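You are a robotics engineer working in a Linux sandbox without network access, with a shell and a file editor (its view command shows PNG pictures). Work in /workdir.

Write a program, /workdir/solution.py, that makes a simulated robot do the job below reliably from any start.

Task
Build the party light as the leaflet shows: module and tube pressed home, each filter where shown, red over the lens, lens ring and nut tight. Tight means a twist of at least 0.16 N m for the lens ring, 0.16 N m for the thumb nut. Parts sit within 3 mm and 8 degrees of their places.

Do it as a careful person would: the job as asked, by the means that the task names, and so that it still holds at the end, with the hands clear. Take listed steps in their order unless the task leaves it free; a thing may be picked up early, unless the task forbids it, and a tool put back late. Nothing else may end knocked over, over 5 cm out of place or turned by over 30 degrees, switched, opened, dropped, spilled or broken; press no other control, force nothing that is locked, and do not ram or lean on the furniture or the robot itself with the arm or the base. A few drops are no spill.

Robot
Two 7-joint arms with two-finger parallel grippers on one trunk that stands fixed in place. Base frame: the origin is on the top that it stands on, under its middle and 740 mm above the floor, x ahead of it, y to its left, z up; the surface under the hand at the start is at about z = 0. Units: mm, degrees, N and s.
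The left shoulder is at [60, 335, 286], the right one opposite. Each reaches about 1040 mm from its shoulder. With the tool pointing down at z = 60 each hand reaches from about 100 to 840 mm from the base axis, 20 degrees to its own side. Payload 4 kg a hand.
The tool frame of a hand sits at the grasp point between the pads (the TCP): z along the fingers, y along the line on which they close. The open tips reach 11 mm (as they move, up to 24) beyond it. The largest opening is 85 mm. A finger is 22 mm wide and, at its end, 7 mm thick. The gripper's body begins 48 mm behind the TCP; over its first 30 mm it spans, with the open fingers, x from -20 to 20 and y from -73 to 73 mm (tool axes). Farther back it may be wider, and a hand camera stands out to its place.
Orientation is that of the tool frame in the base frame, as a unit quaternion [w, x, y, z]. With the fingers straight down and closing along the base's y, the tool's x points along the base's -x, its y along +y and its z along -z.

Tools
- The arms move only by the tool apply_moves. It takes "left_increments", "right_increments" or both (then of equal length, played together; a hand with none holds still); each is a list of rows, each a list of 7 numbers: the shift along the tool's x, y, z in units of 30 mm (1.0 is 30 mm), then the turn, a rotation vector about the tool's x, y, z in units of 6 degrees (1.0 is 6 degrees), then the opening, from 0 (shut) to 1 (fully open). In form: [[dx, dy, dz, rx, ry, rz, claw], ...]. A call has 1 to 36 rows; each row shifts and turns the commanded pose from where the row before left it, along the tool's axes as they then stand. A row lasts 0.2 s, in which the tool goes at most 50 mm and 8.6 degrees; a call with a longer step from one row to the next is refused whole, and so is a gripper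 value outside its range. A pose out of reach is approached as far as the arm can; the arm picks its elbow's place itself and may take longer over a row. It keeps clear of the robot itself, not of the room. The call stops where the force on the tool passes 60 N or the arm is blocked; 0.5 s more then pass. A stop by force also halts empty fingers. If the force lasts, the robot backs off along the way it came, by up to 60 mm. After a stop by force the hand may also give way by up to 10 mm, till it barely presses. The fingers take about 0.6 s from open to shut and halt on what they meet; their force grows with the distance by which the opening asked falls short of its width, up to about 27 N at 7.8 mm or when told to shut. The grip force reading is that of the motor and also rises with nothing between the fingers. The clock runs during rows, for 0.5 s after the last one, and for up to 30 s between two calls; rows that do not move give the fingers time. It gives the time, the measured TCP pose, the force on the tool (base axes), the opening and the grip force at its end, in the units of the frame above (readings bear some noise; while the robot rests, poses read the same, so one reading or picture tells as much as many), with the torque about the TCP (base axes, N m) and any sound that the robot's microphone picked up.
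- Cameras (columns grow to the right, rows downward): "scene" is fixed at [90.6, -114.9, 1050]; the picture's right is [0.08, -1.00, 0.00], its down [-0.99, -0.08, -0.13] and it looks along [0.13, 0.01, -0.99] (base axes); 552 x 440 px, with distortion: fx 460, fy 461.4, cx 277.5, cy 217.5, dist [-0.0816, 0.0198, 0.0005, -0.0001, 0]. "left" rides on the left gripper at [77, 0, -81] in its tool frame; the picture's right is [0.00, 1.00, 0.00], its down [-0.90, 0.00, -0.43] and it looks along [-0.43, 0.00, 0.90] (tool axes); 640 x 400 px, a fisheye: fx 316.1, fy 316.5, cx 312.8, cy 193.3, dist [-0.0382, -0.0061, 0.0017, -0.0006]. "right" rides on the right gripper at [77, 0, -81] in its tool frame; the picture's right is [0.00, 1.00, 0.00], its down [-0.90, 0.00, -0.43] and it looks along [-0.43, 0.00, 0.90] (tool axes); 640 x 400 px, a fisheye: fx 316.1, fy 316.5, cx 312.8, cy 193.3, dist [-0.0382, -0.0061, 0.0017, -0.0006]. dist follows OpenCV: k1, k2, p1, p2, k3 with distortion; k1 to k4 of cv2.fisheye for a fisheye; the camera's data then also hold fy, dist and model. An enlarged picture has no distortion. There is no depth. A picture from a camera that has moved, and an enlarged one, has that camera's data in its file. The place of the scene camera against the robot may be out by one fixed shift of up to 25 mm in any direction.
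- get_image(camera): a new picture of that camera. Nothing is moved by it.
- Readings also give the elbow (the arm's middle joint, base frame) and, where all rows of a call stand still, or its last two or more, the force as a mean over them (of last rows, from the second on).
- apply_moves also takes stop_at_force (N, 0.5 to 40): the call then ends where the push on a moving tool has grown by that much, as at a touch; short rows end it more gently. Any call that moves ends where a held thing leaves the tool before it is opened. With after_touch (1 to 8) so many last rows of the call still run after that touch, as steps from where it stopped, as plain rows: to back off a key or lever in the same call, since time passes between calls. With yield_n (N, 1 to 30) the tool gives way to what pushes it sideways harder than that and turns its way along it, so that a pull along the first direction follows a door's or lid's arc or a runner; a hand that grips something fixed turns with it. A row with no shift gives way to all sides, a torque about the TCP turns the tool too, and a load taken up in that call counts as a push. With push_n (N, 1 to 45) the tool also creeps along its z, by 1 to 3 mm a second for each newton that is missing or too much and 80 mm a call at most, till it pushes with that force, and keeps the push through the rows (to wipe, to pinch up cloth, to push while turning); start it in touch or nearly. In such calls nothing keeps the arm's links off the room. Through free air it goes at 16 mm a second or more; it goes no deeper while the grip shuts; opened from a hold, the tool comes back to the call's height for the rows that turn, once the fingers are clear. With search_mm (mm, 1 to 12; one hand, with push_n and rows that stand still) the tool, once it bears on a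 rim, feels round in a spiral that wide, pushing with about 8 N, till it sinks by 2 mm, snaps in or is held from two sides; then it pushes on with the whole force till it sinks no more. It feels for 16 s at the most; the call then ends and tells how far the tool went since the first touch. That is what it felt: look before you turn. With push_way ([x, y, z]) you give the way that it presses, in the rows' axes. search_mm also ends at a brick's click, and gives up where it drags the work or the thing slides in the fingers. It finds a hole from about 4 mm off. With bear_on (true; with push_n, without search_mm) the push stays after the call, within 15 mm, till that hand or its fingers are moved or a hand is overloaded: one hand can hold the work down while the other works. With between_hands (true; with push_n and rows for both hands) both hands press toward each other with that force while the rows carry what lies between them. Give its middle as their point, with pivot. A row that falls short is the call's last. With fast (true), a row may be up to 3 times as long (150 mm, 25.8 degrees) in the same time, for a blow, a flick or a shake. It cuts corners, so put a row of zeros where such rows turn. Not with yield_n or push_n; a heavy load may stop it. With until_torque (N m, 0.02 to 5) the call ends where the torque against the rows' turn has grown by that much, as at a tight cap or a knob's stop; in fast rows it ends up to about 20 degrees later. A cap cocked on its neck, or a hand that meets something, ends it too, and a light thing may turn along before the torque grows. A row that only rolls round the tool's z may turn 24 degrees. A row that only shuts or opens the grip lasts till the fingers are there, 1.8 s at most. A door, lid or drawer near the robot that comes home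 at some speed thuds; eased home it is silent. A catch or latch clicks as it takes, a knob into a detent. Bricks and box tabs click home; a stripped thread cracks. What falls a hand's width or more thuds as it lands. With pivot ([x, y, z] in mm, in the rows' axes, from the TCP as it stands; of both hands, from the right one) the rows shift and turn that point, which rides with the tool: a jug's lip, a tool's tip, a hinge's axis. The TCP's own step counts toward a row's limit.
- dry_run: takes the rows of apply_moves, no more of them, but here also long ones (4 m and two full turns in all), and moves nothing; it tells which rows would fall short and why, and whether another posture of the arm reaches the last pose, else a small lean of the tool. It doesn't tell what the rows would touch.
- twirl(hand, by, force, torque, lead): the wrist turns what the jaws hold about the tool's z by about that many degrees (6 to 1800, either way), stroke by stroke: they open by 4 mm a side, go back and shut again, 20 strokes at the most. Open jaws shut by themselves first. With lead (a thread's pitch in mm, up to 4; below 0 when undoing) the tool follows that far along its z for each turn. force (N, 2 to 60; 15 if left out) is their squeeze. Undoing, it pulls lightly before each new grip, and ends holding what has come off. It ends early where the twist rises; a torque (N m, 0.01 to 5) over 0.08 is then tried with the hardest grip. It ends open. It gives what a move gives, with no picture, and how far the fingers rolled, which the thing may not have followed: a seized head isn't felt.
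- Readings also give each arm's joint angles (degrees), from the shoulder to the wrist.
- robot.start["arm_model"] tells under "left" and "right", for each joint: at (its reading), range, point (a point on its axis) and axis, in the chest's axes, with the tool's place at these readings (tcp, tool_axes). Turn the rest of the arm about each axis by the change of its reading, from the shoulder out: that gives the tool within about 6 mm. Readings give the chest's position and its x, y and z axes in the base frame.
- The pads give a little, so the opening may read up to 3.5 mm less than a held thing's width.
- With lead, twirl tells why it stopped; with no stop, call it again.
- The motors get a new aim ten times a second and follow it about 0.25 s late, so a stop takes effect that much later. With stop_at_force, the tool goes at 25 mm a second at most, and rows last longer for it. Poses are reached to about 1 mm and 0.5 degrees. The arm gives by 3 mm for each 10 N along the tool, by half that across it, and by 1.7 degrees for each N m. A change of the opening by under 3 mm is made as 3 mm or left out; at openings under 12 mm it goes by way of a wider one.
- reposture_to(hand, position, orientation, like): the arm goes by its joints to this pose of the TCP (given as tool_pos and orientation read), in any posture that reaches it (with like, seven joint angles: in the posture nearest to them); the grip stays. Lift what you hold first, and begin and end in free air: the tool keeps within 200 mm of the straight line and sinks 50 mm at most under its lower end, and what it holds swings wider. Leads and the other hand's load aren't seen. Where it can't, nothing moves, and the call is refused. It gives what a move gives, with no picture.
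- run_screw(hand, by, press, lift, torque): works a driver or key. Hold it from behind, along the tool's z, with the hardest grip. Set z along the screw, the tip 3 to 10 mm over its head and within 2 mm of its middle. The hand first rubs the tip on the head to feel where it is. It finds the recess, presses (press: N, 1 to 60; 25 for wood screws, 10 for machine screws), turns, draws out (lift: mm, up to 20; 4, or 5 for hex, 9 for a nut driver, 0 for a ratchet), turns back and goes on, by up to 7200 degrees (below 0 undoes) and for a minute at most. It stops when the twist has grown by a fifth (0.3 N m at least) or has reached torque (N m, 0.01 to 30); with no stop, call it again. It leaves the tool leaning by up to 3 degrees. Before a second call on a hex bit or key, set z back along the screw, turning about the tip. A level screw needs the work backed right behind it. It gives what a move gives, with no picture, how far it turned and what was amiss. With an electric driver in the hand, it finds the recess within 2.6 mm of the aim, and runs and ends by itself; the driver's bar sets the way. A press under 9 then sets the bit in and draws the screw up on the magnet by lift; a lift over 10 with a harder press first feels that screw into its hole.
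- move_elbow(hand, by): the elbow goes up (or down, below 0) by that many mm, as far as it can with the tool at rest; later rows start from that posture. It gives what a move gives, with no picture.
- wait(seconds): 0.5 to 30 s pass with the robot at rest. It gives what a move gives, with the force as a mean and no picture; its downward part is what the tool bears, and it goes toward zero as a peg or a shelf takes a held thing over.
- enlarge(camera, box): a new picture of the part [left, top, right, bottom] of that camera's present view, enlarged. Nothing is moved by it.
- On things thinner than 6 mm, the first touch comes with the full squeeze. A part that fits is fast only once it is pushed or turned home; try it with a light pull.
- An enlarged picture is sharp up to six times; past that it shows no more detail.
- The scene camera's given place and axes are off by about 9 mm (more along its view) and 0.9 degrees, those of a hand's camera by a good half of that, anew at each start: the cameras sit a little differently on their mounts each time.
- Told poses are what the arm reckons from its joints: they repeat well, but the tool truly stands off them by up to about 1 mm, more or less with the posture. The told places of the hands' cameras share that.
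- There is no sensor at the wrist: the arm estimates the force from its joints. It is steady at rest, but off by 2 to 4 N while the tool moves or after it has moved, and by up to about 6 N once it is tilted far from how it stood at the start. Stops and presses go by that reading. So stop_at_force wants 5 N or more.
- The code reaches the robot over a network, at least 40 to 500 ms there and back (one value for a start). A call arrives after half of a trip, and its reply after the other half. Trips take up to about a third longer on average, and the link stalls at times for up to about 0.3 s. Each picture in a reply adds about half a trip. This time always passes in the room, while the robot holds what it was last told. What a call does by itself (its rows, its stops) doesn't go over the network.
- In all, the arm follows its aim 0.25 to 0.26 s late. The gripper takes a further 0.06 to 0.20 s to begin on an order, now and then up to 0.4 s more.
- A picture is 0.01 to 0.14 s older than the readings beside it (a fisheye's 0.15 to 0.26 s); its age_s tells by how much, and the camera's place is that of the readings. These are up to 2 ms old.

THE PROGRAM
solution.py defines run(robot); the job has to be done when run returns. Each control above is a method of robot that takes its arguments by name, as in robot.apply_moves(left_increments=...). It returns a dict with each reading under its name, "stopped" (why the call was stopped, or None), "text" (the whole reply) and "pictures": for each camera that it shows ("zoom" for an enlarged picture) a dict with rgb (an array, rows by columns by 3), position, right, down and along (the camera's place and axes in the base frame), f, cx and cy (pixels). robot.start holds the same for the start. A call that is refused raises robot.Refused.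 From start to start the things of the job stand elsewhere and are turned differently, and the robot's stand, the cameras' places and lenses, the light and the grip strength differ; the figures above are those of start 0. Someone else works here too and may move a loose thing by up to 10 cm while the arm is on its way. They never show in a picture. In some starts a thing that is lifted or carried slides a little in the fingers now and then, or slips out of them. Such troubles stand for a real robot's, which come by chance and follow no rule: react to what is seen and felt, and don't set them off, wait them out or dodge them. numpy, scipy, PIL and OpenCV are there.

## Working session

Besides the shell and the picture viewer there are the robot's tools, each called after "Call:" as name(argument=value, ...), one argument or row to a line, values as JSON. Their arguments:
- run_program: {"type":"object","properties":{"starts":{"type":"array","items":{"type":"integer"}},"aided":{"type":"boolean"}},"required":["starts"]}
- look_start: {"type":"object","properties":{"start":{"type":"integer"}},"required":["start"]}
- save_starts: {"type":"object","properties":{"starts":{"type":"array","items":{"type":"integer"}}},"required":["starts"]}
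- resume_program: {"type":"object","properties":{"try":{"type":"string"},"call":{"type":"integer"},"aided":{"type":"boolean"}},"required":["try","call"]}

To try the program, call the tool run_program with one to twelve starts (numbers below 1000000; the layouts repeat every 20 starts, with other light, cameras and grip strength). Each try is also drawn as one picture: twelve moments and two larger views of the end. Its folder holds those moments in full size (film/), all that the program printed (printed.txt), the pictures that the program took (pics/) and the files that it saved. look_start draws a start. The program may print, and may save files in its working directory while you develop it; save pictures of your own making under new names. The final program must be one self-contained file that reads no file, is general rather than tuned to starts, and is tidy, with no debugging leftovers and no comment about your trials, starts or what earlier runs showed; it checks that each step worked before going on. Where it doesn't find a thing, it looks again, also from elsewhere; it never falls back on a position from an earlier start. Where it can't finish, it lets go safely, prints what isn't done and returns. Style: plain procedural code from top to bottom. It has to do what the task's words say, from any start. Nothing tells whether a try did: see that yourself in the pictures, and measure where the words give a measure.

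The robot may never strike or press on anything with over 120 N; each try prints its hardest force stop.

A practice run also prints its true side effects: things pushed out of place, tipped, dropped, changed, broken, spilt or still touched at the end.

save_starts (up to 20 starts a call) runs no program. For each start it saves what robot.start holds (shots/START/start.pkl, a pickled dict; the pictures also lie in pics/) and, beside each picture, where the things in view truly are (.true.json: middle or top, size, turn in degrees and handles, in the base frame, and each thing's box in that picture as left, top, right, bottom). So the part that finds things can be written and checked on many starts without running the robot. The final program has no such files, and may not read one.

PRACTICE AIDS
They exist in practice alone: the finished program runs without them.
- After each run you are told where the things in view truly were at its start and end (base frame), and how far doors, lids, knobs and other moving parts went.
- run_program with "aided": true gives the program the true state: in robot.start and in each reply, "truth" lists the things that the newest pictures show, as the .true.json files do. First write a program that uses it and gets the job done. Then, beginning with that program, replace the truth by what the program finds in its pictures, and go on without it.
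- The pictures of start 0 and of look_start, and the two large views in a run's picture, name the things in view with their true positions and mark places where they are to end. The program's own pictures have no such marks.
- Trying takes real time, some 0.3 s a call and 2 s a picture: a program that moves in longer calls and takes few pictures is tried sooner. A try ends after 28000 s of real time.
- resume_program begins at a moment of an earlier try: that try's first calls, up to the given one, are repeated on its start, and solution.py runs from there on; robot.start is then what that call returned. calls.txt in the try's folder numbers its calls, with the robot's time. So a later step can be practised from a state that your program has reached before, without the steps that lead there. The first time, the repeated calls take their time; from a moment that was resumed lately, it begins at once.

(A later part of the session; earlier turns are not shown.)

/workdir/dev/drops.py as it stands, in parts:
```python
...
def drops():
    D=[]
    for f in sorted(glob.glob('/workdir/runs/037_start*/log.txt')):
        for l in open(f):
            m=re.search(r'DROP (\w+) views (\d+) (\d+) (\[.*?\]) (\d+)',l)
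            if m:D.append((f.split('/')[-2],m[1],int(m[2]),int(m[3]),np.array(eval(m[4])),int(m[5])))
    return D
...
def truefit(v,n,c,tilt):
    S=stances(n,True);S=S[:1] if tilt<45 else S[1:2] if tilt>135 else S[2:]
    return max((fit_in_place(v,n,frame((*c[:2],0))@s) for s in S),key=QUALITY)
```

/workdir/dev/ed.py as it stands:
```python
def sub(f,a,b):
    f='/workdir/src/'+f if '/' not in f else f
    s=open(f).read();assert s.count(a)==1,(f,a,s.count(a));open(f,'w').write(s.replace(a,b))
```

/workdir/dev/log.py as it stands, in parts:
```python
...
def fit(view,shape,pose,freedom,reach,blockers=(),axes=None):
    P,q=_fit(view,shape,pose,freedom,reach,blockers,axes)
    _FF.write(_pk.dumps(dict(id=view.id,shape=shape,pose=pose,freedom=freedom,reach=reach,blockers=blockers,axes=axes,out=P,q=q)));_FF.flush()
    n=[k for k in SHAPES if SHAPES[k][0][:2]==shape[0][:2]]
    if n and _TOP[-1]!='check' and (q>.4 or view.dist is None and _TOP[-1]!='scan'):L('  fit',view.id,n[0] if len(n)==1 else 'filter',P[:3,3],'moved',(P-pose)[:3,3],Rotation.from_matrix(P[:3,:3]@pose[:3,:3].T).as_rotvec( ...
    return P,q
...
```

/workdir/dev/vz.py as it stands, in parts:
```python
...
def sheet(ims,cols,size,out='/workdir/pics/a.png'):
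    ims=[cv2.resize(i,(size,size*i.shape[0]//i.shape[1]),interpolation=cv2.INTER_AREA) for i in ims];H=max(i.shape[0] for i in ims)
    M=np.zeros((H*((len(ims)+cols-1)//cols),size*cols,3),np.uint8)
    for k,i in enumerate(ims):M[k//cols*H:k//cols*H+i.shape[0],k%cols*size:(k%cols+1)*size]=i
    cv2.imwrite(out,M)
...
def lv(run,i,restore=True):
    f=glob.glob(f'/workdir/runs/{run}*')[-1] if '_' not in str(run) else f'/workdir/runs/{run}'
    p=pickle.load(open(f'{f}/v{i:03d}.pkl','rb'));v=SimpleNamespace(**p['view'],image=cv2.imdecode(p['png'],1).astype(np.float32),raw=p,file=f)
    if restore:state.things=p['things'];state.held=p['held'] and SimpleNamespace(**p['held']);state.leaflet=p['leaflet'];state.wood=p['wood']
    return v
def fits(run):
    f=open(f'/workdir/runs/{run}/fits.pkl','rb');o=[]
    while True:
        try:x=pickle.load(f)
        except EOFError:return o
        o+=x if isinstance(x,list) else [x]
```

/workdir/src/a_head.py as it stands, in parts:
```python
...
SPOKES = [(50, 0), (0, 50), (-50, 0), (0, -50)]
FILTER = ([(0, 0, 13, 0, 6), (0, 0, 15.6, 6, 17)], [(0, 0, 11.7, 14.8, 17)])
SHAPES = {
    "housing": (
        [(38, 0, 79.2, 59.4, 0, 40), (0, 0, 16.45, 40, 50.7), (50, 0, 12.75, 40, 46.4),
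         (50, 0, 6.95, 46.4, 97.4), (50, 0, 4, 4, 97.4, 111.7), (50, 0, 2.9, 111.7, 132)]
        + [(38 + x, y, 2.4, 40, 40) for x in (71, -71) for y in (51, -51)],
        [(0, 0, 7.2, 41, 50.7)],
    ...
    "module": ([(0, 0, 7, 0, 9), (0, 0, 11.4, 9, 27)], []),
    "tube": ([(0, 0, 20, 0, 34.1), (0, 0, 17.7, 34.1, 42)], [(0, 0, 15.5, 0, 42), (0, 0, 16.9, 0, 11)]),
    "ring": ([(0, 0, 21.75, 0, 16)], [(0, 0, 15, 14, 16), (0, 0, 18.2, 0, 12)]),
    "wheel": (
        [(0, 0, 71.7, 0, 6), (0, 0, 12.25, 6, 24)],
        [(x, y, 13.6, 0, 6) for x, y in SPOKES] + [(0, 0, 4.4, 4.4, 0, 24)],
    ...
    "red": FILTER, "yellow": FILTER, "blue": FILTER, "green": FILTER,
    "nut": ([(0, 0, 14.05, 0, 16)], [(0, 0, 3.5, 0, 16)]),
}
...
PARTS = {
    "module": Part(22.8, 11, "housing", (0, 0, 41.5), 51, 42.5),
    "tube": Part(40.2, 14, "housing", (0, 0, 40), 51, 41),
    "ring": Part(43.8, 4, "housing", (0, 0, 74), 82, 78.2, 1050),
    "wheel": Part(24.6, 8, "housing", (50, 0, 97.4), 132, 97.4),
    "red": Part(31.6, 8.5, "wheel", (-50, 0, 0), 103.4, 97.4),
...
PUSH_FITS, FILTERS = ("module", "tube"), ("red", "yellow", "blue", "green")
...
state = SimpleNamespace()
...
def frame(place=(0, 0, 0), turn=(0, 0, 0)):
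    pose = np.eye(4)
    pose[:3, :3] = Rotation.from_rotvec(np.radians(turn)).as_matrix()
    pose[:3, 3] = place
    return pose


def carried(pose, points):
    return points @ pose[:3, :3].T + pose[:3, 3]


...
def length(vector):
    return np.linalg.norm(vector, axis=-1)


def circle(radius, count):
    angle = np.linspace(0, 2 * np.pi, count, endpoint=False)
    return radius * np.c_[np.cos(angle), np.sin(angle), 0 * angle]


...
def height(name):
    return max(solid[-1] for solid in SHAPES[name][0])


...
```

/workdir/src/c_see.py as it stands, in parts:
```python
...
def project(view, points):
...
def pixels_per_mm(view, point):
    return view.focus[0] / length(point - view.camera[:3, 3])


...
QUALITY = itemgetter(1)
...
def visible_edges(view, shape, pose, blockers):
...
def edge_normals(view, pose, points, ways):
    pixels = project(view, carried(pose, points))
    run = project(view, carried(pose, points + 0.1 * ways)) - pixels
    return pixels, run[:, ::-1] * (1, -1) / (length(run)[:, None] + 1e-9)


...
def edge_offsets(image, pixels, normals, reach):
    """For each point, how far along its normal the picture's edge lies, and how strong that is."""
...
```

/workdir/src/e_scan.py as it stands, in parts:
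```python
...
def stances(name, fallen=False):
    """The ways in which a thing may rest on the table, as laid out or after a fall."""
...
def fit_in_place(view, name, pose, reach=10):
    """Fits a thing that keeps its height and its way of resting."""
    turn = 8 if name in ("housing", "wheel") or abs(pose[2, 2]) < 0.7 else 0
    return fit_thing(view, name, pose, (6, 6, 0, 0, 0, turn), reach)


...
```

```bash
cd /workdir; cat src/g_act.py
```

```text
# ---------------------------------------------------------------- handling parts

def look(hand, name, pose):
    return close_view(hand, carried(pose, 1.15 * contour(name)))


def find(name):
    """Looks for a thing from above where it last was, and then from farther and farther away."""
    last = state.last[name][:2, 3]
    survey([name], [last, *sorted(LOOKOUTS, key=lambda spot: length(spot - last))])


def lose(name, pose, why):
    state.things.pop(name, None)
    state.last[name] = pose
    return Trouble(f"the {name} {why}")


def is_held(hand, name):
    return abs(state.read[hand + "_width"] - PARTS[name].width) < 3.5


def lower(hand, pose, above):
    """Comes down to a pose, feeling its way over the last so many mm."""
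    go(hand, raised(pose, above), step=25)
    if go(hand, pose, rest=1, step=5, stop_at_force=8):
        raise Trouble("something is in the fingers' way")


def withdraw(hand, name):
    """Opens the fingers round a part and draws them up."""
    set_opening(hand, PARTS[name].width + SPARE - 3)
    go(hand, hover(state.aim[hand]), rest=2, step=15)


def pick(name, hand, grip, pose):
    """Measures a part from just above, grips it and lifts it."""
    width, believed = PARTS[name].width, state.things[name]
    set_opening(hand, width + SPARE)
    travel(hand, raised(pose, 70))
    seen, quality = fit_in_place(look(hand, name, believed), name, believed)
    if quality < 0.55:
        raise lose(name, believed, "is not where it was")
    state.things[name] = seen
    planned, pose = pose, nearest_yaw(tool_poses(grip, seen), pose[3])
    if length(pose[:3] - planned[:3]) > 8:
        raise Trouble(f"the {name} has moved")
    pitch = np.radians(pose[4])
    pose[2] = max(pose[2], 2 + tips(width) * np.cos(pitch) + 11 * abs(np.sin(pitch)))
    state.last[name] = state.things.pop(name)
    lower(hand, pose, 50)
    set_opening(hand, 0)
    if not is_held(hand, name):
        raise Trouble(f"the {name} was missed")
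    state.held = SimpleNamespace(name=name, hand=hand, pose=np.linalg.inv(measured_frame(hand)) @ seen)
    state.held.pose[1, 3] = 0
    go(hand, hover(pose), step=20)


def measure_grip():
    """Finds how the part sits in the fingers."""
    held = state.held
    if not is_held(held.hand, held.name):
        raise Trouble(f"the {held.name} has left the fingers")
    view = look(held.hand, held.name, measured_frame(held.hand) @ held.pose)
    shape, pose, axes = SHAPES[held.name], view.tool @ held.pose, view.tool[:3, :3]
    spin, hidden = 3 if held.name == "wheel" else 0, [(fingers(view.width), view.tool)]
    pose, quality = fit(view, shape, pose, (2, 0.5, 0, 0, 2, spin), 4, hidden, axes)
    slid, better = fit(view, shape, pose, (5, 0.5, 5, 0, 10, spin), 12, hidden, axes)
    if better > quality + 0.1:
        pose, quality = slid, better
    if quality < 0.4:
        raise Trouble(f"cannot see how the {held.name} is held")
    held.pose = np.linalg.inv(view.tool) @ pose


def measure_base(hand, name):
    """Measures the housing or the mounted wheel."""
    believed = seat_of(name)
    pose, quality = fit_in_place(look(hand, name, believed), name, believed, reach=6)
    if quality < 0.45:
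        raise lose("housing", seat_of("housing"), "is not where it was")
    if name == "wheel":
        state.play = state.play @ np.linalg.inv(believed) @ pose
    else:
        state.things[name] = pose


def carry_to(goal):
    """Brings the held part over a goal."""
    cost, pose = plan_placing(goal)
    if cost == np.inf:
        raise Trouble(f"cannot put the {state.held.name} there with this grip")
    travel(state.held.hand, hover(pose), rest=3)
    measure_grip()


def pose_for(goal):
    """The tool pose, near the present one, that puts the held part at a goal."""
    return nearest_yaw(tool_poses(state.held.pose, goal), state.aim[state.held.hand][3])


def foot_height():
    return (measured_frame(state.held.hand) @ state.held.pose)[2, 3]


def release(pose):
    hand, name = state.held.hand, state.held.name
    state.held, state.things[name] = None, pose
    withdraw(hand, name)


def put_down():
    """Sets the held part on a free spot of the table."""
    hand, station = state.held.hand, way_station(state.held.name)
    state.space[length((GRID - station[:3, 3])[..., :2]) < 50] = 0
    carry_to(station)
    pose = pose_for(station)
    go(hand, hover(pose))
    lower(hand, raised(pose, 8), 32)
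    go(hand, raised(pose, -1), step=1.5, stop_at_force=6)
    release(station)


def take(name, direct=True):
    """Picks a part up for its place or, where one grip will not do, for another spot on the table."""
    if name not in state.things:
        find(name)
    cost, *plan = plan_move(name, state.things[name], rest_of(name))
    if cost == np.inf or not direct:
        cost, *plan = plan_move(name, state.things[name], way_station(name))
    pick(name, *plan)


def shift(name):
    if not state.held:
        take(name, direct=False)
    put_down()


# ---------------------------------------------------------------- fitting parts

def seat(name):
    """Lowers the held part into its place; where it meets the rim, tries a little to each side."""
    hand, spec, pose = state.held.hand, PARTS[name], pose_for(rest_of(name))
    go(hand, hover(pose))
    lower(hand, raised(pose, spec.rim - spec.rest + 4), 25)
    for count, offset in enumerate([np.zeros(3), *circle(1.1, 6), *circle(2.2, 9)]):
        attempt = pose + [*offset, (0, 2, -2)[count % 3] * (name == "wheel"), 0]
        go(hand, raised(attempt, state.aim[hand][2] - pose[2]), rest=1)
        go(hand, raised(attempt, -1.5), rest=1, step=1.5, stop_at_force=6)
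        if not is_held(hand, name):
            raise Trouble(f"the {name} has left the fingers")
        L('   seat', name, count, 'foot %.1f' % foot_height(), state.read[hand + '_wrist_force'], state.read[hand + '_tool_pos'], attempt)
        if foot_height() < min(spec.rim - 2, spec.rest + 7):
            return
        go(hand, raised(state.aim[hand], 5))
    raise Trouble(f"the {name} does not go in")


def check(hand, name, goal):
    """Looks whether a part that has been let go sits where it should."""
    view, freedom = look(hand, name, goal), (1, 1, 2, 0, 0, 3 if name == "wheel" else 0)
    pose, quality = max((fit_thing(view, name, frame(z * UP) @ goal, freedom, 3) for z in (0, 3, 6, 9)), key=QUALITY)
    L('   check', name, local(goal, pose[:3, 3]), 'q %.2f' % quality)
    if quality < 0.45:
        raise Trouble(f"the {name} is not at its place")
    if length(pose[:3, 3] - goal[:3, 3]) > 3:
        raise Trouble(f"the {name} is not home")


def press(hand):
    """Pushes down step by step, giving way sideways, until a snap is heard or the push is high; then eases off."""
    idle = np.array(state.read[hand + "_wrist_force"])
    for _ in range(9):
        push = state.read[hand + "_wrist_force"] - idle
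        L('   press', push, state.read[hand + '_tool_pos'], state.aim[hand])
        if state.fast or push[2] > 32:
            break
        go(hand, state.aim[hand] + [*0.35 * push[:2], -2.5, 0, 0])
    go(hand, np.r_[measured(hand)[:3], state.aim[hand][3:]], step=6)


def go_over(name, opening):
    """Brings an upright hand over a mounted part. Gives the hand, its pose round the part and how far it can turn."""
    hand, start, sweep = screwing_range(name)
    set_opening(hand, opening)
    travel(hand, hover(start), rest=3)
    measure_base(hand, PARTS[name].base)
    return hand, nearest_yaw(tool_poses(grip_for(name, 0), seat_of(name) @ frame(1 * UP)), start[3]), sweep


def press_on_top(name):
    """Presses a part home with the finger tips."""
    opening = PARTS[name].width - 10
    hand, pose, _ = go_over(name, opening)
    pose[2] = PARTS[name].rest + height(name) + tips(opening)
    lower(hand, raised(pose, 2), 20)
    press(hand)
    state.opening[hand] += 4
    go(hand, hover(pose), step=15)
    if not state.fast:
        raise Trouble(f"the {name} does not snap in")


def press_under_ring():
    """Presses a tube that has come loose home again, with a leaning grip below the ring."""
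    options = [(cost - 2 * lean, hand, lean, pose[3]) for hand in SIDE for lean in (50, 60)
               for poses in [tool_poses(grip_for("tube", lean, 2.5), rest_of("tube"))]
               for cost, pose in zip(costs(hand, poses, PARTS["tube"].width + SPARE), poses)]
    cost, hand, lean, yaw = min(options)
    if cost == np.inf:
        raise Trouble("cannot reach the loose tube")
    grip = grip_for("tube", lean, 2.5)
    set_opening(hand, PARTS["tube"].width + SPARE)
    travel(hand, hover(nearest_yaw(tool_poses(grip, rest_of("tube")), yaw)), rest=3)
    measure_base(hand, "housing")
    lower(hand, nearest_yaw(tool_poses(grip, rest_of("tube")), yaw), 45)
    shut_gently(hand, "tube")
    press(hand)
    withdraw(hand, "tube")
    if not state.fast:
        raise Trouble("the tube does not snap in")


def mount(name):
    """Gets a part into a grip that suits its place, and puts it there."""
    if name in PUSH_FITS and state.fast and not state.held:
        return
    if state.held and state.setbacks % 3 == 2:
        put_down()
    for _ in range(3):
        if not state.held:
            take(name)
        if plan_placing(rest_of(name))[0] < np.inf:
            break
        put_down()
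    else:
        raise Trouble(f"found no grip for the {name}")
    hand = state.held.hand
    carry_to(rest_of(name))
    measure_base(hand, PARTS[name].base)
    seat(name)
    if name in PUSH_FITS:
        press(hand)
        if not state.fast:
            measure_grip()
            if foot_height() > PARTS[name].rest + 4:
                raise Trouble(f"the {name} is stuck")
    release(rest_of(name))
    if name not in PUSH_FITS:
        check(hand, name, rest_of(name))
    elif not state.fast:
        press_on_top(name)


# ---------------------------------------------------------------- turning parts

def twist(hand):
    return state.read[hand + "_moment"][2]


def give_way(hand, down=0):
    """The shift from the aim to where a gripped part holds the hand, along the line on which the fingers close."""
    return 0, local(state.command[hand], measured_frame(hand)[:3, 3])[1], down


def shut_gently(hand, name):
    """Shuts the fingers on a mounted part by stages, so that the hand has time to give way."""
    width = PARTS[name].width
    set_opening(hand, width + 2, width - 1, width - 4, 0)
    if not is_held(hand, name):
        raise Trouble(f"the {name} was missed")


def hard_twist(hand, name):
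    """Turns a part a little with the hardest grip. Gives by how much the twist falls when the fingers open."""
    shut_gently(hand, name)
    roll(hand, -10, give_way(hand, 1))
    loaded = twist(hand)
    set_opening(hand, PARTS[name].width + 8)
    L('   hard %.2f -> %.2f  D %.2f' % (loaded, twist(hand), loaded - twist(hand)), state.read[hand + '_wrist_force'], state.read[hand + '_tool_pos'], state.aim[hand])
    drop = loaded - twist(hand)
    roll(hand, 10, (0, 0, -1))
    return drop


def tighten(name):
    """Runs a part down its thread with a light grip, which cannot lever the tube out, and then pulls it tight."""
    if name == "ring" and not state.fast:
        press_under_ring()
    spec = PARTS[name]
    hand, start, sweep = go_over(name, spec.width + 8)
    lower(hand, start, 25)
    while state.turned < spec.thread + 900:
        set_opening(hand, spec.width + 1, spec.width - 2.5)
        L('   light', state.read[hand + '_tool_pos'], state.aim[hand], state.read[hand + '_wrist_force'], state.read[hand + '_width'], state.read[hand + '_gripper_force'])
        roll(hand, -sweep, give_way(hand, 2))
        if not is_held(hand, name):
            raise lose("housing", seat_of("housing"), "is not where it was")
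        offset, loaded = give_way(hand, -2), twist(hand)
        set_opening(hand, spec.width + 8)
        L('   stroke', state.turned + sweep, '%.2f D %.2f' % (loaded, loaded - twist(hand)), np.array(offset))
        roll(hand, sweep, offset)
        state.turned += sweep
        tight = state.turned >= spec.thread and hard_twist(hand, name) > 0.08 and np.mean(
            [hard_twist(hand, name) for _ in range(3)]) > 0.1
        if name == "ring" and not state.fast:
            raise Trouble("the tube has come loose")
        if tight:
            go(hand, hover(state.aim[hand]), rest=2, step=15)
            measure_base(hand, spec.base)
            return check(hand, name, seat_of(name))
    raise Trouble(f"the {name} does not get tight")


def wheel_skew(hand):
    """How far the wheel is turned from where the red filter is right over the lens."""
    measure_base(hand, "housing")
    measure_base(hand, "wheel")
    L('   skew %.1f' % heading(state.play[:3, 0]))
    return heading(state.play[:3, 0])


def align(name):
    """Turns the wheel within its play until it is true."""
    hand, start, _ = go_over(name, PARTS[name].width + 8)
    for _ in range(4):
        if abs(wheel_skew(hand)) < 1.2:
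            return
        lower(hand, start, 25)
        shut_gently(hand, name)
        for _ in range(2):
            measure_base(hand, name)
            L('   in grip %.1f' % heading(state.play[:3, 0]))
            roll(hand, -np.clip(heading(state.play[:3, 0]), -6, 6), give_way(hand))
        withdraw(hand, name)
    raise Trouble("the wheel stays askew")


# ---------------------------------------------------------------- the job

def back_off():
    """After a setback: opens fingers that hold nothing, and lifts the hands."""
    if state.held and not is_held(state.held.hand, state.held.name):
        state.last[state.held.name], state.held = measured_frame(state.held.hand), None
    for hand in SIDE:
        if not holds(hand) and state.opening[hand] == 0:
            set_opening(hand, min(85, max(30, state.read[hand + "_width"] + 10)))
        if state.aim[hand][2] < LOW + 20:
            go(hand, hover(state.aim[hand]), step=15)


def persist(action, name):
    """Tries a step again after each setback, a limited number of times."""
    for state.setbacks in range(7):
        try:
            if state.setbacks:
                back_off()
            if "housing" not in state.things:
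                find("housing")
            return action(name)
        except (Trouble, state.robot.Refused) as trouble:
            print(f"Setback: {trouble}")
    raise Trouble(f"gave up on the {name}")


def run(robot):
    try:
        begin(robot)
        survey(list(SIGNS), LOOKOUTS, least=3)
        for name in PARTS:
            if name in PUSH_FITS:
                state.fast = False
            if name == "wheel":
                for other in filter(gets_shut_in, list(PARTS)[4:]):
                    persist(shift, other)
            if name == "nut":
                persist(align, "wheel")
            persist(mount, name)
            state.things.pop(name, None)
            state.mounted.append(name)
            if PARTS[name].thread:
                state.turned = 0
                persist(tighten, name)
            state.done.append(name)
    except Trouble as trouble:
        print(f"{trouble}. Not done: {', '.join(name for name in PARTS if name not in state.done)}")
    for hand in SIDE:
        if not state.parked[hand]:
            park(hand)
    print("done", state.done)
```

```bash
cd /workdir; cat dev/log.py; cat dev/drops.py; cat dev/ed.py; cat dev/mk.sh; ls dev runs; cat dev/show.py
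```

```text
import pickle as _pk, time as _time, os as _os
np.set_printoptions(precision=1, suppress=True, linewidth=200)
_N=[0];_CALLS=[0]
_as_view=as_view
def as_view(hand,picture):
    v=_as_view(hand,picture);v.id=None
    if picture is not state.lens[hand]:
        _N[0]+=1;v.id=_N[0]
        ok,png=cv2.imencode('.png',picture['rgb'])
        _pk.dump(dict(png=png,view={k:x for k,x in vars(v).items() if k!='image'},things=dict(state.things),mounted=list(state.mounted),play=state.play,held=state.held and vars(state.held).copy(),leaflet=getattr(state,'leaflet',None),wood=dict(state.wood),truth=state.read.get('truth')),open(f'v{v.id:03d}.pkl','wb'))
    return v
_LONG=dict(housing='party light housing',wheel='filter wheel',tube='lens tube',ring='lens ring',nut='thumb nut',module='led module',red='red filter',green='green filter',blue='blue filter',yellow='yellow filter')
_LOG=open('log.txt','w')
def L(*a):print(f"{getattr(state,'read',{}).get('time',0):6.1f}",*a,file=_LOG,flush=True)
_FF=open('fits.pkl','wb');_TOP=['']
_fit=fit
def fit(view,shape,pose,freedom,reach,blockers=(),axes=None):
    P,q=_fit(view,shape,pose,freedom,reach,blockers,axes)
    _FF.write(_pk.dumps(dict(id=view.id,shape=shape,pose=pose,freedom=freedom,reach=reach,blockers=blockers,axes=axes,out=P,q=q)));_FF.flush()
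    n=[k for k in SHAPES if SHAPES[k][0][:2]==shape[0][:2]]
    if n and _TOP[-1]!='check' and (q>.4 or view.dist is None and _TOP[-1]!='scan'):L('  fit',view.id,n[0] if len(n)==1 else 'filter',P[:3,3],'moved',(P-pose)[:3,3],Rotation.from_matrix(P[:3,:3]@pose[:3,:3].T).as_rotvec(degrees=True),'q %.2f'%q)
    return P,q
_note=note
def note(reply):
    r=_note(reply)
    x=[l[:110] for l in reply['text'].splitlines() if l.startswith('heard') or 'out of reach' in l]+([reply['stopped'][:110]] if reply.get('stopped') else [])
    if x:L('   !',x)
    return r
def _trace(name):
    f=globals()[name]
    def g(*a,**k):
        L(name,*[x for x in a if isinstance(x,(str,int,float)) or (isinstance(x,np.ndarray) and x.ndim==1)])
        _TOP.append(name)
        try:return f(*a,**k)
        except Trouble as e:
            if not hasattr(e,'seen'):L(name,'TROUBLE',e);e.seen=1
            raise
        finally:_TOP.pop()
    g.__name__=name
    globals()[name]=g
for _n in 'travel scan survey park pick mount put_down seat tighten shift release check find measure_base back_off press_on_top press_under_ring align'.split():
    if _n in globals():_trace(_n)

def _tr(n):
    t=[t for t in (state.read.get('truth') or []) if t['name']==_LONG[n]]
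    return t and (t[0]['centre'],t[0]['yaw'],t[0]['tilt'],t[0]['foot_top_z'])
_look=look
def look(hand,name,pose):
    v=_look(hand,name,pose)
    if state.read.get('truth'):L('  truth',name,_tr(name))
    return v
class _Robot:
    def __init__(s,r):s._r=r;s.start=r.start;s.Refused=r.Refused
    def __getattr__(s,n):
        f=getattr(s._r,n)
        def g(**k):
            try:x=f(**k)
            except s.Refused as e:L('   REFUSED',n,str(e)[:100]);raise
            _CALLS[0]+=1
            return x
        return g
_RESUME=None;_LIMIT=1500;_SETBACKS=5
def _load():
    d=_pk.load(open(_RESUME,'rb'));r=state.robot
    vars(state).update(d['state']);state.robot=r;_CALLS[0]=d['calls'];_N[0]=d['n'];return d['step']
_persist=persist;_SKIP=[None]
def persist(action,name):
    if _SKIP[0]:
        if _SKIP[0]!=(action.__name__,name):return
        _load();_SKIP[0]=None
    d={k:x for k,x in vars(state).items() if k!='robot'}
    _pk.dump(dict(state=d,calls=_CALLS[0],n=_N[0],step=(action.__name__,name)),open(f's_{action.__name__}_{name}.pkl','wb'))
    L('STEP',action.__name__,name,'call',_CALLS[0])
    return _persist(action,name)
_back_off=back_off
def back_off():
    if state.setbacks>=_SETBACKS or state.read['time']>_LIMIT:print('ABORT',state.done);raise SystemExit
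    _back_off()
_begin=begin;_survey=survey
def begin(robot):
    if not _RESUME:return _begin(_Robot(robot))
    state.robot=_Robot(robot);_SKIP[0]=_load()
def survey(*a,**k):
    if not _SKIP[0]:_survey(*a,**k)
_run=run
def run(robot):
    try:_run(robot)
    except SystemExit:pass
exec(open('/workdir/dev/vz.py').read())
import re
def drops():
    D=[]
    for f in sorted(glob.glob('/workdir/runs/037_start*/log.txt')):
        for l in open(f):
            m=re.search(r'DROP (\w+) views (\d+) (\d+) (\[.*?\]) (\d+)',l)
            if m:D.append((f.split('/')[-2],m[1],int(m[2]),int(m[3]),np.array(eval(m[4])),int(m[5])))
    return D
state.mounted=[];state.play=frame()
def truefit(v,n,c,tilt):
    S=stances(n,True);S=S[:1] if tilt<45 else S[1:2] if tilt>135 else S[2:]
    return max((fit_in_place(v,n,frame((*c[:2],0))@s) for s in S),key=QUALITY)
def sub(f,a,b):
    f='/workdir/src/'+f if '/' not in f else f
    s=open(f).read();assert s.count(a)==1,(f,a,s.count(a));open(f,'w').write(s.replace(a,b))
cd /workdir && cat src/[a-y]_*.py dev/log.py $@ > solution.py && python3 -m py_compile solution.py
dev:
blob.py
bundle.py
cstat.py
d1.py
d2.py
d3.py
drops.py
e1.py
e2.py
e3.py
e4.py
e5.py
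ed.py
grid.py
leaf.py
lib0.py
log.py
m1.py
m2.py
m3.py
meas.py
mk.sh
mock.py
mont.py
mounts.pkl
ortho.py
pk.py
poses.pkl
show.py
t1.py
t10.py
t2.py
t3.py
t4.py
t5.py
t6.py
t7.py
t8.py
t9.py
vz.py
x0.py
x1.py
x2.py
xb.py

runs:
002_start14
003_start7
004_start2
005_start2
006_start2
007_start7
008_start7
009_start7
010_start7
011_start7
012_start7
013_start7
014_start7
015_start7
016_start7
017_start7
018_start7
019_start7
020_start7
022_start2
022_start6
023_start2
023_start6
024_start2
024_start6
025_start1
025_start10
025_start11
025_start12
025_start16
025_start3
026_start12
027_start12
028_start2
028_start7
029_start0
029_start1
029_start10
029_start11
029_start2
029_start3
029_start4
029_start5
029_start6
029_start7
029_start8
029_start9
030_start7
031_start7
032_start7
033_start7
034_start7
035_start7
036_start0
036_start2
036_start4
036_start7
036_start8
036_start9
037_start1
037_start13
037_start14
037_start17
037_start3
037_start6
exec(open('/workdir/dev/vz.py').read())
ims=[];size=int(os.environ.get('Z',400))
for a in sys.argv[1:]:
    if '_' in a:run=a;F=fits(run);continue
    v=lv(run,int(a));f=[x for x in F if x['id']==int(a)]
    if f and not os.environ.get('RAW'):
        b=max(f,key=lambda x:x['q']);ims.append(draw(v,b['shape'],b['out'],b['blockers'],text=f"{run[-2:]} {a} {b['q']:.2f}"))
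    else:im=v.image[...,::-1].astype(np.uint8).copy();cv2.putText(im,a,(4,24),0,.8,(255,255,0),2);ims.append(im)
sheet(ims,min(len(ims),1600//size),size)
```

```bash
cd /workdir; cat dev/vz.py; cat dev/d1.py; cat dev/x2.py
```

```text
import sys,pickle,glob,os,time
for f in sorted(glob.glob('/workdir/src/[a-y]_*.py')):exec(compile(open(f).read(),f,'exec'))
np.set_printoptions(precision=2,suppress=True,linewidth=200)
NOM=frame((77,0,-81),(0,-25.5,0))@frame(turn=(0,0,90))
def load(f,mount=None):
    p=pickle.load(open(f,'rb'))
    v=SimpleNamespace(hand=p['hand'],tool=p['tool'],camera=p['tool']@(NOM if mount is None else mount),width=p['width'],image=p['rgb'].astype(np.float32),dist=p.get('dist'),focus=np.array([p['f'],p.get('fy',p['f'])]),middle=np.array([p['cx'],p['cy']]),raw=p,file=f)
    return v
def draw(v,shape,pose,blockers=(),im=None,text=''):
    if im is None:im=v.image[...,::-1].astype(np.uint8).copy()
    P,W=visible_edges(v,shape,pose,blockers)
    if len(P):
        px,n=edge_normals(v,pose,P,W);sl=max(1.5,.4*pixels_per_mm(v,pose[:3,3]))
        o,s=edge_offsets(cv2.GaussianBlur(v.image,(0,0),1),px,n,sl)
        for p,a,b in zip(px,o,s):cv2.circle(im,tuple((p*16).astype(int).tolist()),18,(0,255,0) if abs(a)<sl and b>.05 else (255,0,255),-1,cv2.LINE_AA,4)
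    cv2.putText(im,text,(4,im.shape[0]-8),0,.7,(255,255,0),2)
    return im
def sheet(ims,cols,size,out='/workdir/pics/a.png'):
    ims=[cv2.resize(i,(size,size*i.shape[0]//i.shape[1]),interpolation=cv2.INTER_AREA) for i in ims];H=max(i.shape[0] for i in ims)
    M=np.zeros((H*((len(ims)+cols-1)//cols),size*cols,3),np.uint8)
    for k,i in enumerate(ims):M[k//cols*H:k//cols*H+i.shape[0],k%cols*size:(k%cols+1)*size]=i
    cv2.imwrite(out,M)
LONG=dict(housing='party light housing',wheel='filter wheel',tube='lens tube',ring='lens ring',nut='thumb nut',module='led module',red='red filter',green='green filter',blue='blue filter',yellow='yellow filter')
def true_pose(T,n):
    t=T[LONG[n]];P=frame((*t['centre'][:2],0),(0,0,t['yaw']))
    if n=='housing':P=P@frame((-38,0,0))
    if n=='module':P=P@frame((0,0,11.5),(0,90,0))@frame((0,0,-14))
    return P
def lv(run,i,restore=True):
    f=glob.glob(f'/workdir/runs/{run}*')[-1] if '_' not in str(run) else f'/workdir/runs/{run}'
    p=pickle.load(open(f'{f}/v{i:03d}.pkl','rb'));v=SimpleNamespace(**p['view'],image=cv2.imdecode(p['png'],1).astype(np.float32),raw=p,file=f)
    if restore:state.things=p['things'];state.held=p['held'] and SimpleNamespace(**p['held']);state.leaflet=p['leaflet'];state.wood=p['wood']
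    return v
def fits(run):
    f=open(f'/workdir/runs/{run}/fits.pkl','rb');o=[]
    while True:
        try:x=pickle.load(f)
        except EOFError:return o
        o+=x if isinstance(x,list) else [x]
exec(open('/workdir/dev/drops.py').read())
ims=[]
for r,n,w,i,c,t in drops():
    if (r[-2:].strip('t'),i) in [('1',53),('13',65),('14',86),('17',52),('1',45),('17',56),('13',55),('1',57),('17',48),('17',30),('14',45),('1',66)]:
        v=lv(r,i);state.things={};state.held=None;p,q=truefit(v,n,c,t)
        px=project(v,carried(p,np.array([0,0,height(n)/2])));h=int(pixels_per_mm(v,p[:3,3])*PARTS[n].width*.8);K=400/(2*h)
        im=cv2.warpAffine(255*(v.image[...,::-1]/255)**.6,np.array([[K,0,200-K*px[0]],[0,K,200-K*px[1]]]),(400,400),flags=cv2.INTER_CUBIC).clip(0,255).astype(np.uint8)
        P,W=visible_edges(v,SHAPES[n],p,[])
        for a in (project(v,carried(p,P))-px)*K+200:cv2.circle(im,tuple(a.astype(int).tolist()),1,(255,0,255),-1)
        cv2.putText(im,f'{n} {t} {q:.2f}',(4,20),0,.6,(255,255,0),2);ims.append(im)
sheet(ims,4,400)

def _truth(hand,name):
    T=note(state.robot.get_image(camera=hand)).get('truth') or []
    t=[t for t in T if t['name']==_LONG[name]]
    return t[0] if t else None
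def run(robot):
    begin(robot);survey(list(SIGNS), LOOKOUTS, least=3)
    rng=np.random.default_rng(int(abs(state.aim['left'][0]*1000+state.things['red'][0,3]*1000)))
    names=['tube','ring','nut','module','red','yellow','blue','green'];rng.shuffle(names[:0])
    order=[*rng.permutation(['tube','ring','nut','module',str(rng.choice(FILTERS))])]*3
    for name in map(str,order):
        if state.read['time']>950:break
        if name not in state.things:continue
        try:
            back_off();state.setbacks=0
            take(name);hand=state.held.hand
            if plan_placing(rest_of(name))[0]==np.inf:
                L('REGRASP',name);put_down();take(name);hand=state.held.hand
            measure_grip()
            spots=free_spots(name);spots=spots[on_map(state.space,spots)>min(100,on_map(state.space,spots).max()-10)]
            for _ in range(60):
                spot=spots[rng.integers(len(spots))]
                pose=np.r_[spot[:2],190,rng.uniform(-180,180),rng.uniform(-50,50)]
                if costs(hand,pose[None],60)[0]<np.inf:break
            travel(hand,pose);state.held=None;set_opening(hand,85);note(state.robot.wait(seconds=2))
            place=viewpoint(np.r_[spot[:2]+rng.normal(0,50,2),0],440) or viewpoint(np.r_[300,0,0.],440)
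            travel(*place);hand=place[0];set_opening(hand,85)
            t=_truth(hand,name)
            if not t:L('GONE',name);continue
            w=wide_view(hand);c=np.r_[t['centre'][:2],0]+np.r_[rng.normal(0,2,2),0]
            v=close_view(hand,c+np.r_[band(PARTS[name].width*.75,0),band(PARTS[name].width*.75,height(name))])
            _TOP.append('check')
            r=sorted([fit_in_place(v,name,frame(c)@s) for s in stances(name,True)],key=QUALITY)[::-1];_TOP.pop()
            L('DROP',name,'views',w.id,v.id,t['centre'],t['tilt'],[(int(round(p[2,2])),round(float(q),2)) for p,q in r[:4]])
            want=round(np.cos(np.radians(t['tilt'])))
            p=[p for p,q in r if round(p[2,2])==want][0]
            if abs(t['tilt']-90*round(t['tilt']/90))<15 and t['foot_top_z'][0]<3:state.things[name]=p
        except Trouble as e:
            L('FAILED',name,e)
            if state.held:
                try:back_off();state.held and put_down()
                except Trouble:state.held=None
def find(name):raise Trouble('lost')
```

```bash
cd /workdir; cat > /tmp/e.py <<'EOF'
exec(open('/workdir/dev/ed.py').read())
sub('a_head.py','[(0, 0, 11.7, 14.8, 17)])','[(0, 0, 11.7, 14.8, 17), (0, 0, 10.7, 0, 5.8)])')
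sub('a_head.py','[(0, 0, 15.5, 0, 42), (0, 0, 16.9, 0, 11)]','[(0, 0, 15.5, 33, 42), (0, 0, 17.3, 0, 33)]')
sub('a_head.py','[(0, 0, 15, 14, 16), (0, 0, 18.2, 0, 12)]','[(0, 0, 15, 14, 16), (0, 0, 19.7, 0, 10), (0, 0, 14.9, 10, 10)]')
sub('a_head.py','"nut": ([(0, 0, 14.05, 0, 16)], [(0, 0, 3.5, 0, 16)])','"nut": ([(0, 0, 8.7, 0, 5), (0, 0, 14.05, 5, 16)], [(0, 0, 3.5, 0, 16)])')
EOF
python3 /tmp/e.py
cat > dev/d4.py <<'EOF'
exec(open('/workdir/dev/drops.py').read())
exec(os.environ.get('X',''))
for r,n,w,i,c,t in sorted(drops(),key=lambda d:(d[1] if d[1] not in FILTERS else 'f',d[5])):
    if len(sys.argv)>1 and (n if n not in FILTERS else 'f') not in sys.argv[1:]:continue
    v=lv(r,i);state.things={};state.held=None
    S=stances(n,True);o=np.array([1.5,-1.5,0])
    R=[fit_in_place(v,n,frame(np.r_[c[:2],0]+o)@s) for s in S]
    q=[R[0][1],R[1][1],max(x[1] for x in R[2:])];want=0 if t<45 else 1 if t>135 else 2
    print(r[4:],i,n,t,'z %.0f'%c[2],np.array(q),'OK' if np.argmax(q)==want else 'WRONG','margin %.2f'%(q[want]-max(np.delete(q,want))))
EOF
time python3 dev/d4.py
```

```text
start1 32 red 0 z 9 [0.95 0.37 0.48] OK margin 0.47
start1 49 red 0 z 9 [0.91 0.44 0.41] OK margin 0.47
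start13 61 blue 0 z 9 [0.88 0.37 0.33] OK margin 0.51
start14 49 yellow 0 z 9 [0.14 0.11 0.19] WRONG margin -0.06
start17 26 red 0 z 9 [0.94 0.33 0.32] OK margin 0.61
start1 66 red 180 z 9 [0.7  0.86 0.55] OK margin 0.16
start13 37 blue 180 z 9 [0.64 0.76 0.47] OK margin 0.12
start14 73 yellow 180 z 9 [0.62 0.85 0.51] OK margin 0.23
start17 42 red 180 z 9 [0.55 0.77 0.44] OK margin 0.22
start6 33 red 180 z 9 [0.56 0.86 0.44] OK margin 0.30
start6 41 red 180 z 9 [0.64 0.84 0.45] OK margin 0.20
start14 37 module 0 z 14 [0.82 0.61 0.31] OK margin 0.20
start13 71 module 90 z 12 [0.49 0.45 0.92] OK margin 0.43
start14 57 module 90 z 12 [0.39 0.31 0.76] OK margin 0.37
start3 46 module 90 z 12 [0.52 0.48 0.84] OK margin 0.32
start6 29 module 90 z 12 [0.56 0.37 0.92] OK margin 0.35
start14 80 module 91 z 15 [0.61 0.38 0.67] OK margin 0.06
start1 61 module 180 z 14 [0.68 0.96 0.4 ] OK margin 0.27
start13 29 module 180 z 14 [0.6  0.94 0.44] OK margin 0.35
start13 51 module 180 z 14 [0.8  1.   0.33] OK margin 0.20
start3 64 module 180 z 14 [0.75 0.93 0.28] OK margin 0.18
start3 77 module 180 z 14 [0.73 0.92 0.3 ] OK margin 0.19
start1 36 nut 0 z 8 [0.97 0.53 0.43] OK margin 0.44
start13 45 nut 0 z 8 [0.97 0.53 0.35] OK margin 0.44
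start14 86 nut 90 z 15 [0.46 0.4  0.86] OK margin 0.40
start17 52 nut 110 z 14 [0.46 0.36 0.5 ] OK margin 0.03
start3 54 nut 168 z 11 [0.59 0.63 0.44] OK margin 0.04
start1 53 nut 180 z 8 [0.84 0.87 0.46] OK margin 0.02
start1 72 nut 180 z 8 [0.78 0.89 0.51] OK margin 0.11
start13 65 nut 180 z 8 [0.6  0.73 0.38] OK margin 0.13
start13 81 nut 180 z 8 [0.8  0.78 0.41] WRONG margin -0.02
start14 41 nut 180 z 8 [0.66 0.88 0.53] OK margin 0.21
start14 63 nut 180 z 8 [0.75 0.88 0.51] OK margin 0.13
start1 28 ring 0 z 8 [0.96 0.39 0.39] OK margin 0.57
start13 33 ring 0 z 8 [0.89 0.18 0.32] OK margin 0.57
start14 31 ring 0 z 8 [0.98 0.51 0.44] OK margin 0.47
start17 38 ring 0 z 8 [0.97 0.19 0.24] OK margin 0.73
start1 45 ring 180 z 8 [0.73 0.81 0.47] OK margin 0.08
start13 55 ring 180 z 8 [0.65 0.86 0.44] OK margin 0.21
start14 53 ring 180 z 8 [0.65 0.71 0.47] OK margin 0.06
start17 56 ring 180 z 8 [0.46 0.89 0.39] OK margin 0.42
start3 50 ring 180 z 8 [0.64 0.77 0.34] OK margin 0.13
start3 70 ring 180 z 8 [0.49 0.82 0.31] OK margin 0.33
start1 40 tube 0 z 21 [0.66 0.55 0.51] OK margin 0.10
start14 69 tube 29 z 28 [0.49 0.51 0.37] WRONG margin -0.02
start1 57 tube 90 z 21 [0.31 0.34 0.67] OK margin 0.33
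start13 41 tube 90 z 20 [0.33 0.32 0.52] OK margin 0.20
start17 48 tube 90 z 21 [0.23 0.21 0.45] OK margin 0.22
start3 58 tube 90 z 21 [0.25 0.22 0.66] OK margin 0.41
start14 45 tube 180 z 21 [0.41 0.68 0.45] OK margin 0.22
start17 30 tube 180 z 21 [0.46 0.67 0.35] OK margin 0.21
real	1m39.022s
user	1m32.104s
sys	0m7.449s
```

```bash
cd /workdir; cat > dev/d1.py <<'EOF'
exec(open('/workdir/dev/drops.py').read())
exec(os.environ.get('X',''))
ims=[]
for r,n,w,i,c,t in drops():
    if n in sys.argv[1:]:
        v=lv(r,i);state.things={};state.held=None;p,q=truefit(v,n,c,t)
        px=project(v,carried(p,np.array([0,0,height(n)/2])));h=int(pixels_per_mm(v,p[:3,3])*PARTS[n].width*.8);K=400/(2*h)
        im=cv2.warpAffine(255*(v.image[...,::-1]/255)**.6,np.array([[K,0,200-K*px[0]],[0,K,200-K*px[1]]]),(400,400),flags=cv2.INTER_CUBIC).clip(0,255).astype(np.uint8)
        P,W=visible_edges(v,SHAPES[n],p,[])
        pp,nn=edge_normals(v,p,P,W);sl=max(1.5,.4*pixels_per_mm(v,p[:3,3]))
        o,s=edge_offsets(cv2.GaussianBlur(v.image,(0,0),1),pp,nn,sl)
        for a,ok in zip((pp-px)*K+200,(abs(o)<sl)&(s>.05)):cv2.circle(im,tuple(a.astype(int).tolist()),1,(0,255,0) if ok else (255,0,255),-1)
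        cv2.putText(im,f'{n} {t} {q:.2f} {pixels_per_mm(v,p[:3,3]):.1f}',(4,20),0,.6,(255,255,0),2);ims.append(im)
sheet(ims,4,400)
EOF
python3 dev/d1.py tube
```

```text
(no output)
```

View /workdir/pics/a.png

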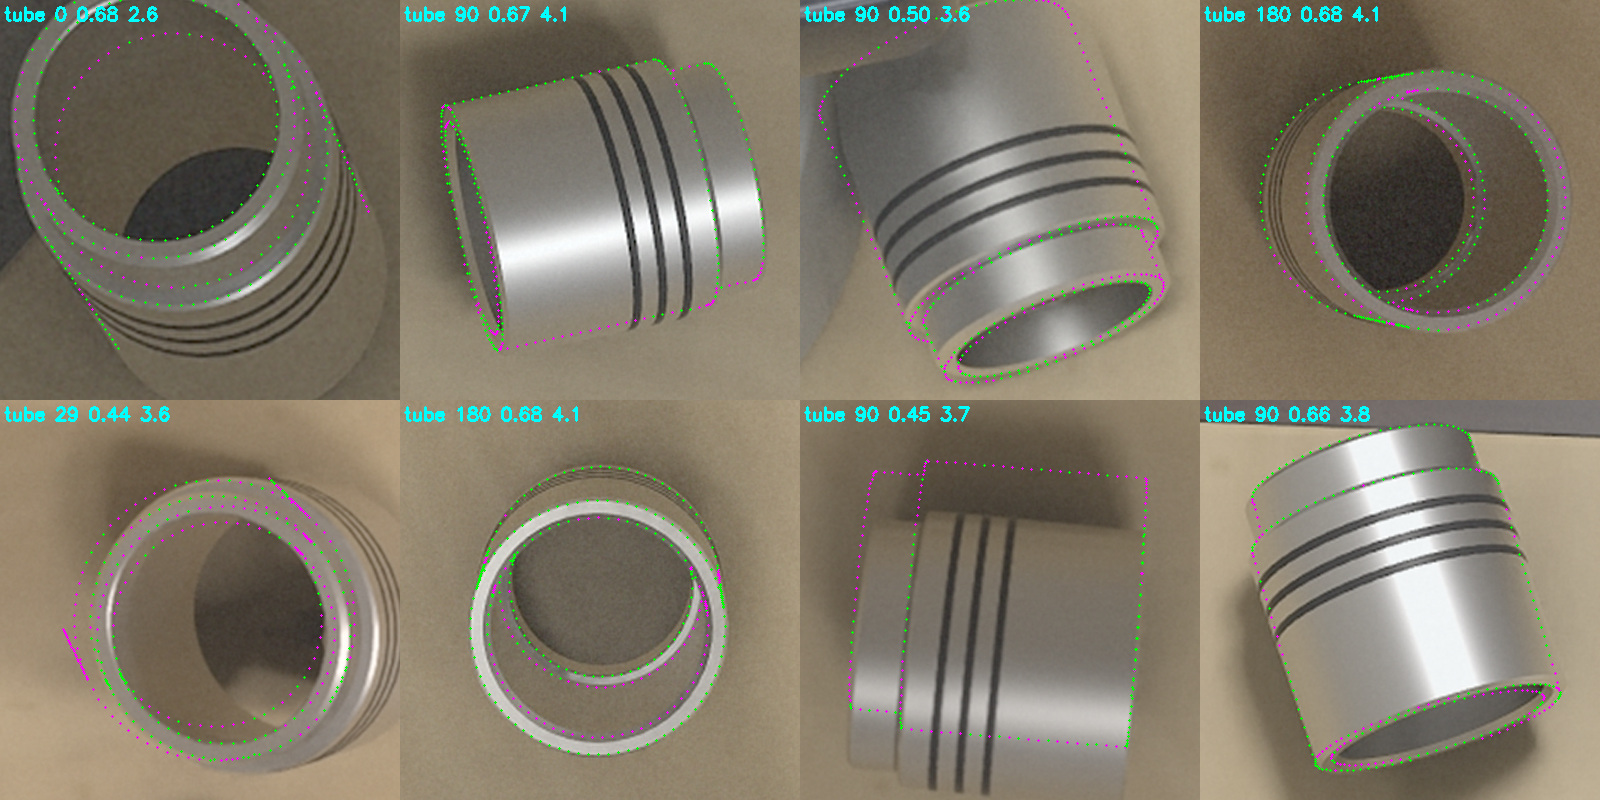

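```bash
cd /workdir; cat > /tmp/t.py <<'EOF'
exec(open('/workdir/dev/drops.py').read())
D=[(lv(r,i),c,t) for r,n,w,i,c,t in drops() if n=='tube'];state.things={};state.held=None
inv=[d for d in D if d[2]==180]
for r in (16.8,17.3,17.8):
  for z in (26,28,30,32,34):
    SHAPES['tube']=([(0, 0, 20, 0, 34.1), (0, 0, 17.7, 34.1, 42)],[(0, 0, 15.5, 0, 42), (0, 0, r, 0, z)])
    print(r,z,[round(float(truefit(v,'tube',c,t)[1]),2) for v,c,t in inv])
EOF
python3 /tmp/t.py
```

```text
16.8 26 [0.74, 0.7]
16.8 28 [0.75, 0.71]
16.8 30 [0.76, 0.71]
16.8 32 [0.8, 0.77]
16.8 34 [0.79, 0.78]
17.3 26 [0.6, 0.57]
17.3 28 [0.61, 0.56]
17.3 30 [0.54, 0.55]
17.3 32 [0.6, 0.55]
17.3 34 [0.6, 0.61]
17.8 26 [0.63, 0.73]
17.8 28 [0.63, 0.73]
17.8 30 [0.64, 0.73]
17.8 32 [0.69, 0.73]
17.8 34 [0.65, 0.66]
```

```bash
cd /workdir; cat > /tmp/t.py <<'EOF'
exec(open('/workdir/dev/drops.py').read())
D=[(lv(r,i),c,t) for r,n,w,i,c,t in drops() if n=='tube'];state.things={};state.held=None
for name,extra in dict(none=[],three=[(0,0,20,z,z) for z in (20.3,24.3,28.3)],four=[(0,0,20,z,z) for z in (20.3,21.4,28.3,29.4)],two=[(0,0,20,20.3,29.4)],six=[(0,0,20,z,z+1.1) for z in (20.3,24.3,28.3)]).items():
  for r in (16.7,):
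    SHAPES['tube']=([(0, 0, 20, 0, 34.1), (0, 0, 17.7, 34.1, 42)]+extra,[(0, 0, 15.5, 0, 42), (0, 0, r, 0, 33)])
    o=[]
    for v,c,t in D:
        S=stances('tube',True)
        R=[fit_in_place(v,'tube',frame(np.r_[c[:2],0]+[1.5,-1.5,0])@s) for s in S]
        q=[R[0],R[1],max(R[2:],key=QUALITY)];want=0 if t<45 else 1 if t>135 else 2
        p=q[want][0];mid=carried(p,np.array([0,0,21]))
        o.append('%d:%.2f/%.2f e%.1f'%(t,q[want][1],max(x[1] for k,x in enumerate(q) if k!=want),length((mid-c)[:2])))
    print(name,*o,flush=True)
EOF
python3 /tmp/t.py
```

```text
none 0:0.72/0.62 e0.9 90:0.57/0.38 e0.9 90:0.53/0.33 e1.1 180:0.78/0.45 e1.7 29:0.52/0.43 e5.1 180:0.75/0.46 e1.0 90:0.56/0.26 e0.7 90:0.57/0.31 e0.6
three 0:0.79/0.51 e1.1 90:0.70/0.42 e0.9 90:0.54/0.31 e3.4 180:0.80/0.45 e1.8 29:0.42/0.46 e3.7 180:0.74/0.45 e1.0 90:0.64/0.24 e0.4 90:0.56/0.26 e1.1
four 0:0.78/0.51 e1.0 90:0.68/0.41 e0.7 90:0.50/0.38 e0.6 180:0.79/0.43 e1.8 29:0.52/0.48 e3.2 180:0.72/0.46 e1.0 90:0.81/0.25 e0.7 90:0.57/0.27 e0.6
two 0:0.76/0.49 e0.9 90:0.66/0.36 e0.9 90:0.53/0.33 e0.9 180:0.79/0.44 e1.7 29:0.49/0.46 e3.6 180:0.71/0.45 e1.0 90:0.76/0.25 e0.7 90:0.57/0.26 e0.6
six 0:0.79/0.56 e0.6 90:0.70/0.38 e0.5 90:0.68/0.37 e0.9 180:0.79/0.53 e1.8 29:0.54/0.52 e2.2 180:0.71/0.45 e1.0 90:0.81/0.23 e0.1 90:0.56/0.25 e0.5
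```

```bash
cd /workdir; cat > /tmp/e.py <<'EOF'
exec(open('/workdir/dev/ed.py').read())
sub('a_head.py','''    "tube": ([(0, 0, 20, 0, 34.1), (0, 0, 17.7, 34.1, 42)], [(0, 0, 15.5, 33, 42), (0, 0, 17.3, 0, 33)]),''','''    "tube": (
        [(0, 0, 20, 0, 34.1), (0, 0, 17.7, 34.1, 42)] + [(0, 0, 20, z, z + 1.1) for z in (20.3, 24.3, 28.3)],
        [(0, 0, 15.5, 0, 42), (0, 0, 16.7, 0, 33)],
    ),''')
EOF
python3 /tmp/e.py
cat > /tmp/t.py <<'EOF'
exec(open('/workdir/dev/vz.py').read())
from collections import defaultdict
key={20:'tube',21.75:'ring',14.05:'nut',13:'red'}
R=defaultdict(list)
for run in ['036_start0','036_start8','036_start4','036_start2','036_start7','036_start9','037_start1','037_start13','037_start14','037_start17','037_start3','037_start6']:
    F=fits(run);best={}
    for f in F:
        n=key.get(f['shape'][0][0][2]) if len(f['shape'][0][0])==5 else None
        if n and f['id'] and (f['id'] not in best or f['q']>best[f['id']][1]['q']):best[f['id']]=(n,f)
    for i,(n,f) in best.items():
        if f['q']<.45 or (run[:3]=='037' and i>24):continue
        v=lv(run,i);p,q=fit(v,SHAPES[n],f['pose'],f['freedom'],f['reach'],f['blockers'],f['axes'])
        kind='grip' if f['axes'] is not None else 'check' if f['freedom'][0]==1 else 'table'
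        R[n,kind].append((f['q'],q,length((p-f['out'])[:3,3])))
for k in sorted(R):
    a=np.array(R[k]);print(k,len(a),'old min/med',a[:,0].min().round(2),np.median(a[:,0]).round(2),'new',np.sort(a[:,1])[:4],np.median(a[:,1]).round(2),'shift max',np.sort(a[:,2])[-3:])
EOF
python3 /tmp/t.py
```

```text
('nut', 'check') 5 old min/med 0.79 0.91 new [0.96 0.97 0.97 0.99] 0.97 shift max [0.05 0.09 0.37]
('nut', 'grip') 3 old min/med 0.78 0.78 new [0.97 1.   1.  ] 1.0 shift max [0.05 0.05 0.6 ]
('nut', 'table') 16 old min/med 0.84 0.97 new [0.82 0.89 0.94 0.94] 0.96 shift max [0.03 0.03 0.09]
('red', 'check') 12 old min/med 0.93 0.98 new [0.93 0.95 0.96 0.96] 0.98 shift max [0. 0. 0.]
('red', 'grip') 13 old min/med 0.86 0.97 new [0.86 0.91 0.92 0.93] 0.97 shift max [0. 0. 0.]
('red', 'table') 64 old min/med 0.47 0.96 new [0.47 0.48 0.88 0.9 ] 0.96 shift max [0. 0. 0.]
('ring', 'check') 6 old min/med 0.93 0.97 new [0.93 0.94 0.96 0.97] 0.97 shift max [0. 0. 0.]
('ring', 'grip') 4 old min/med 0.91 0.93 new [0.91 0.93 0.93 0.95] 0.93 shift max [0. 0. 0.]
('ring', 'table') 16 old min/med 0.84 0.94 new [0.84 0.89 0.91 0.92] 0.94 shift max [0. 0. 0.]
('tube', 'grip') 8 old min/med 0.8 0.83 new [0.75 0.76 0.8  0.82] 0.82 shift max [0.69 0.72 1.03]
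('tube', 'table') 29 old min/med 0.46 0.82 new [0.3  0.36 0.44 0.45] 0.83 shift max [ 9.28 10.87 12.98]
```

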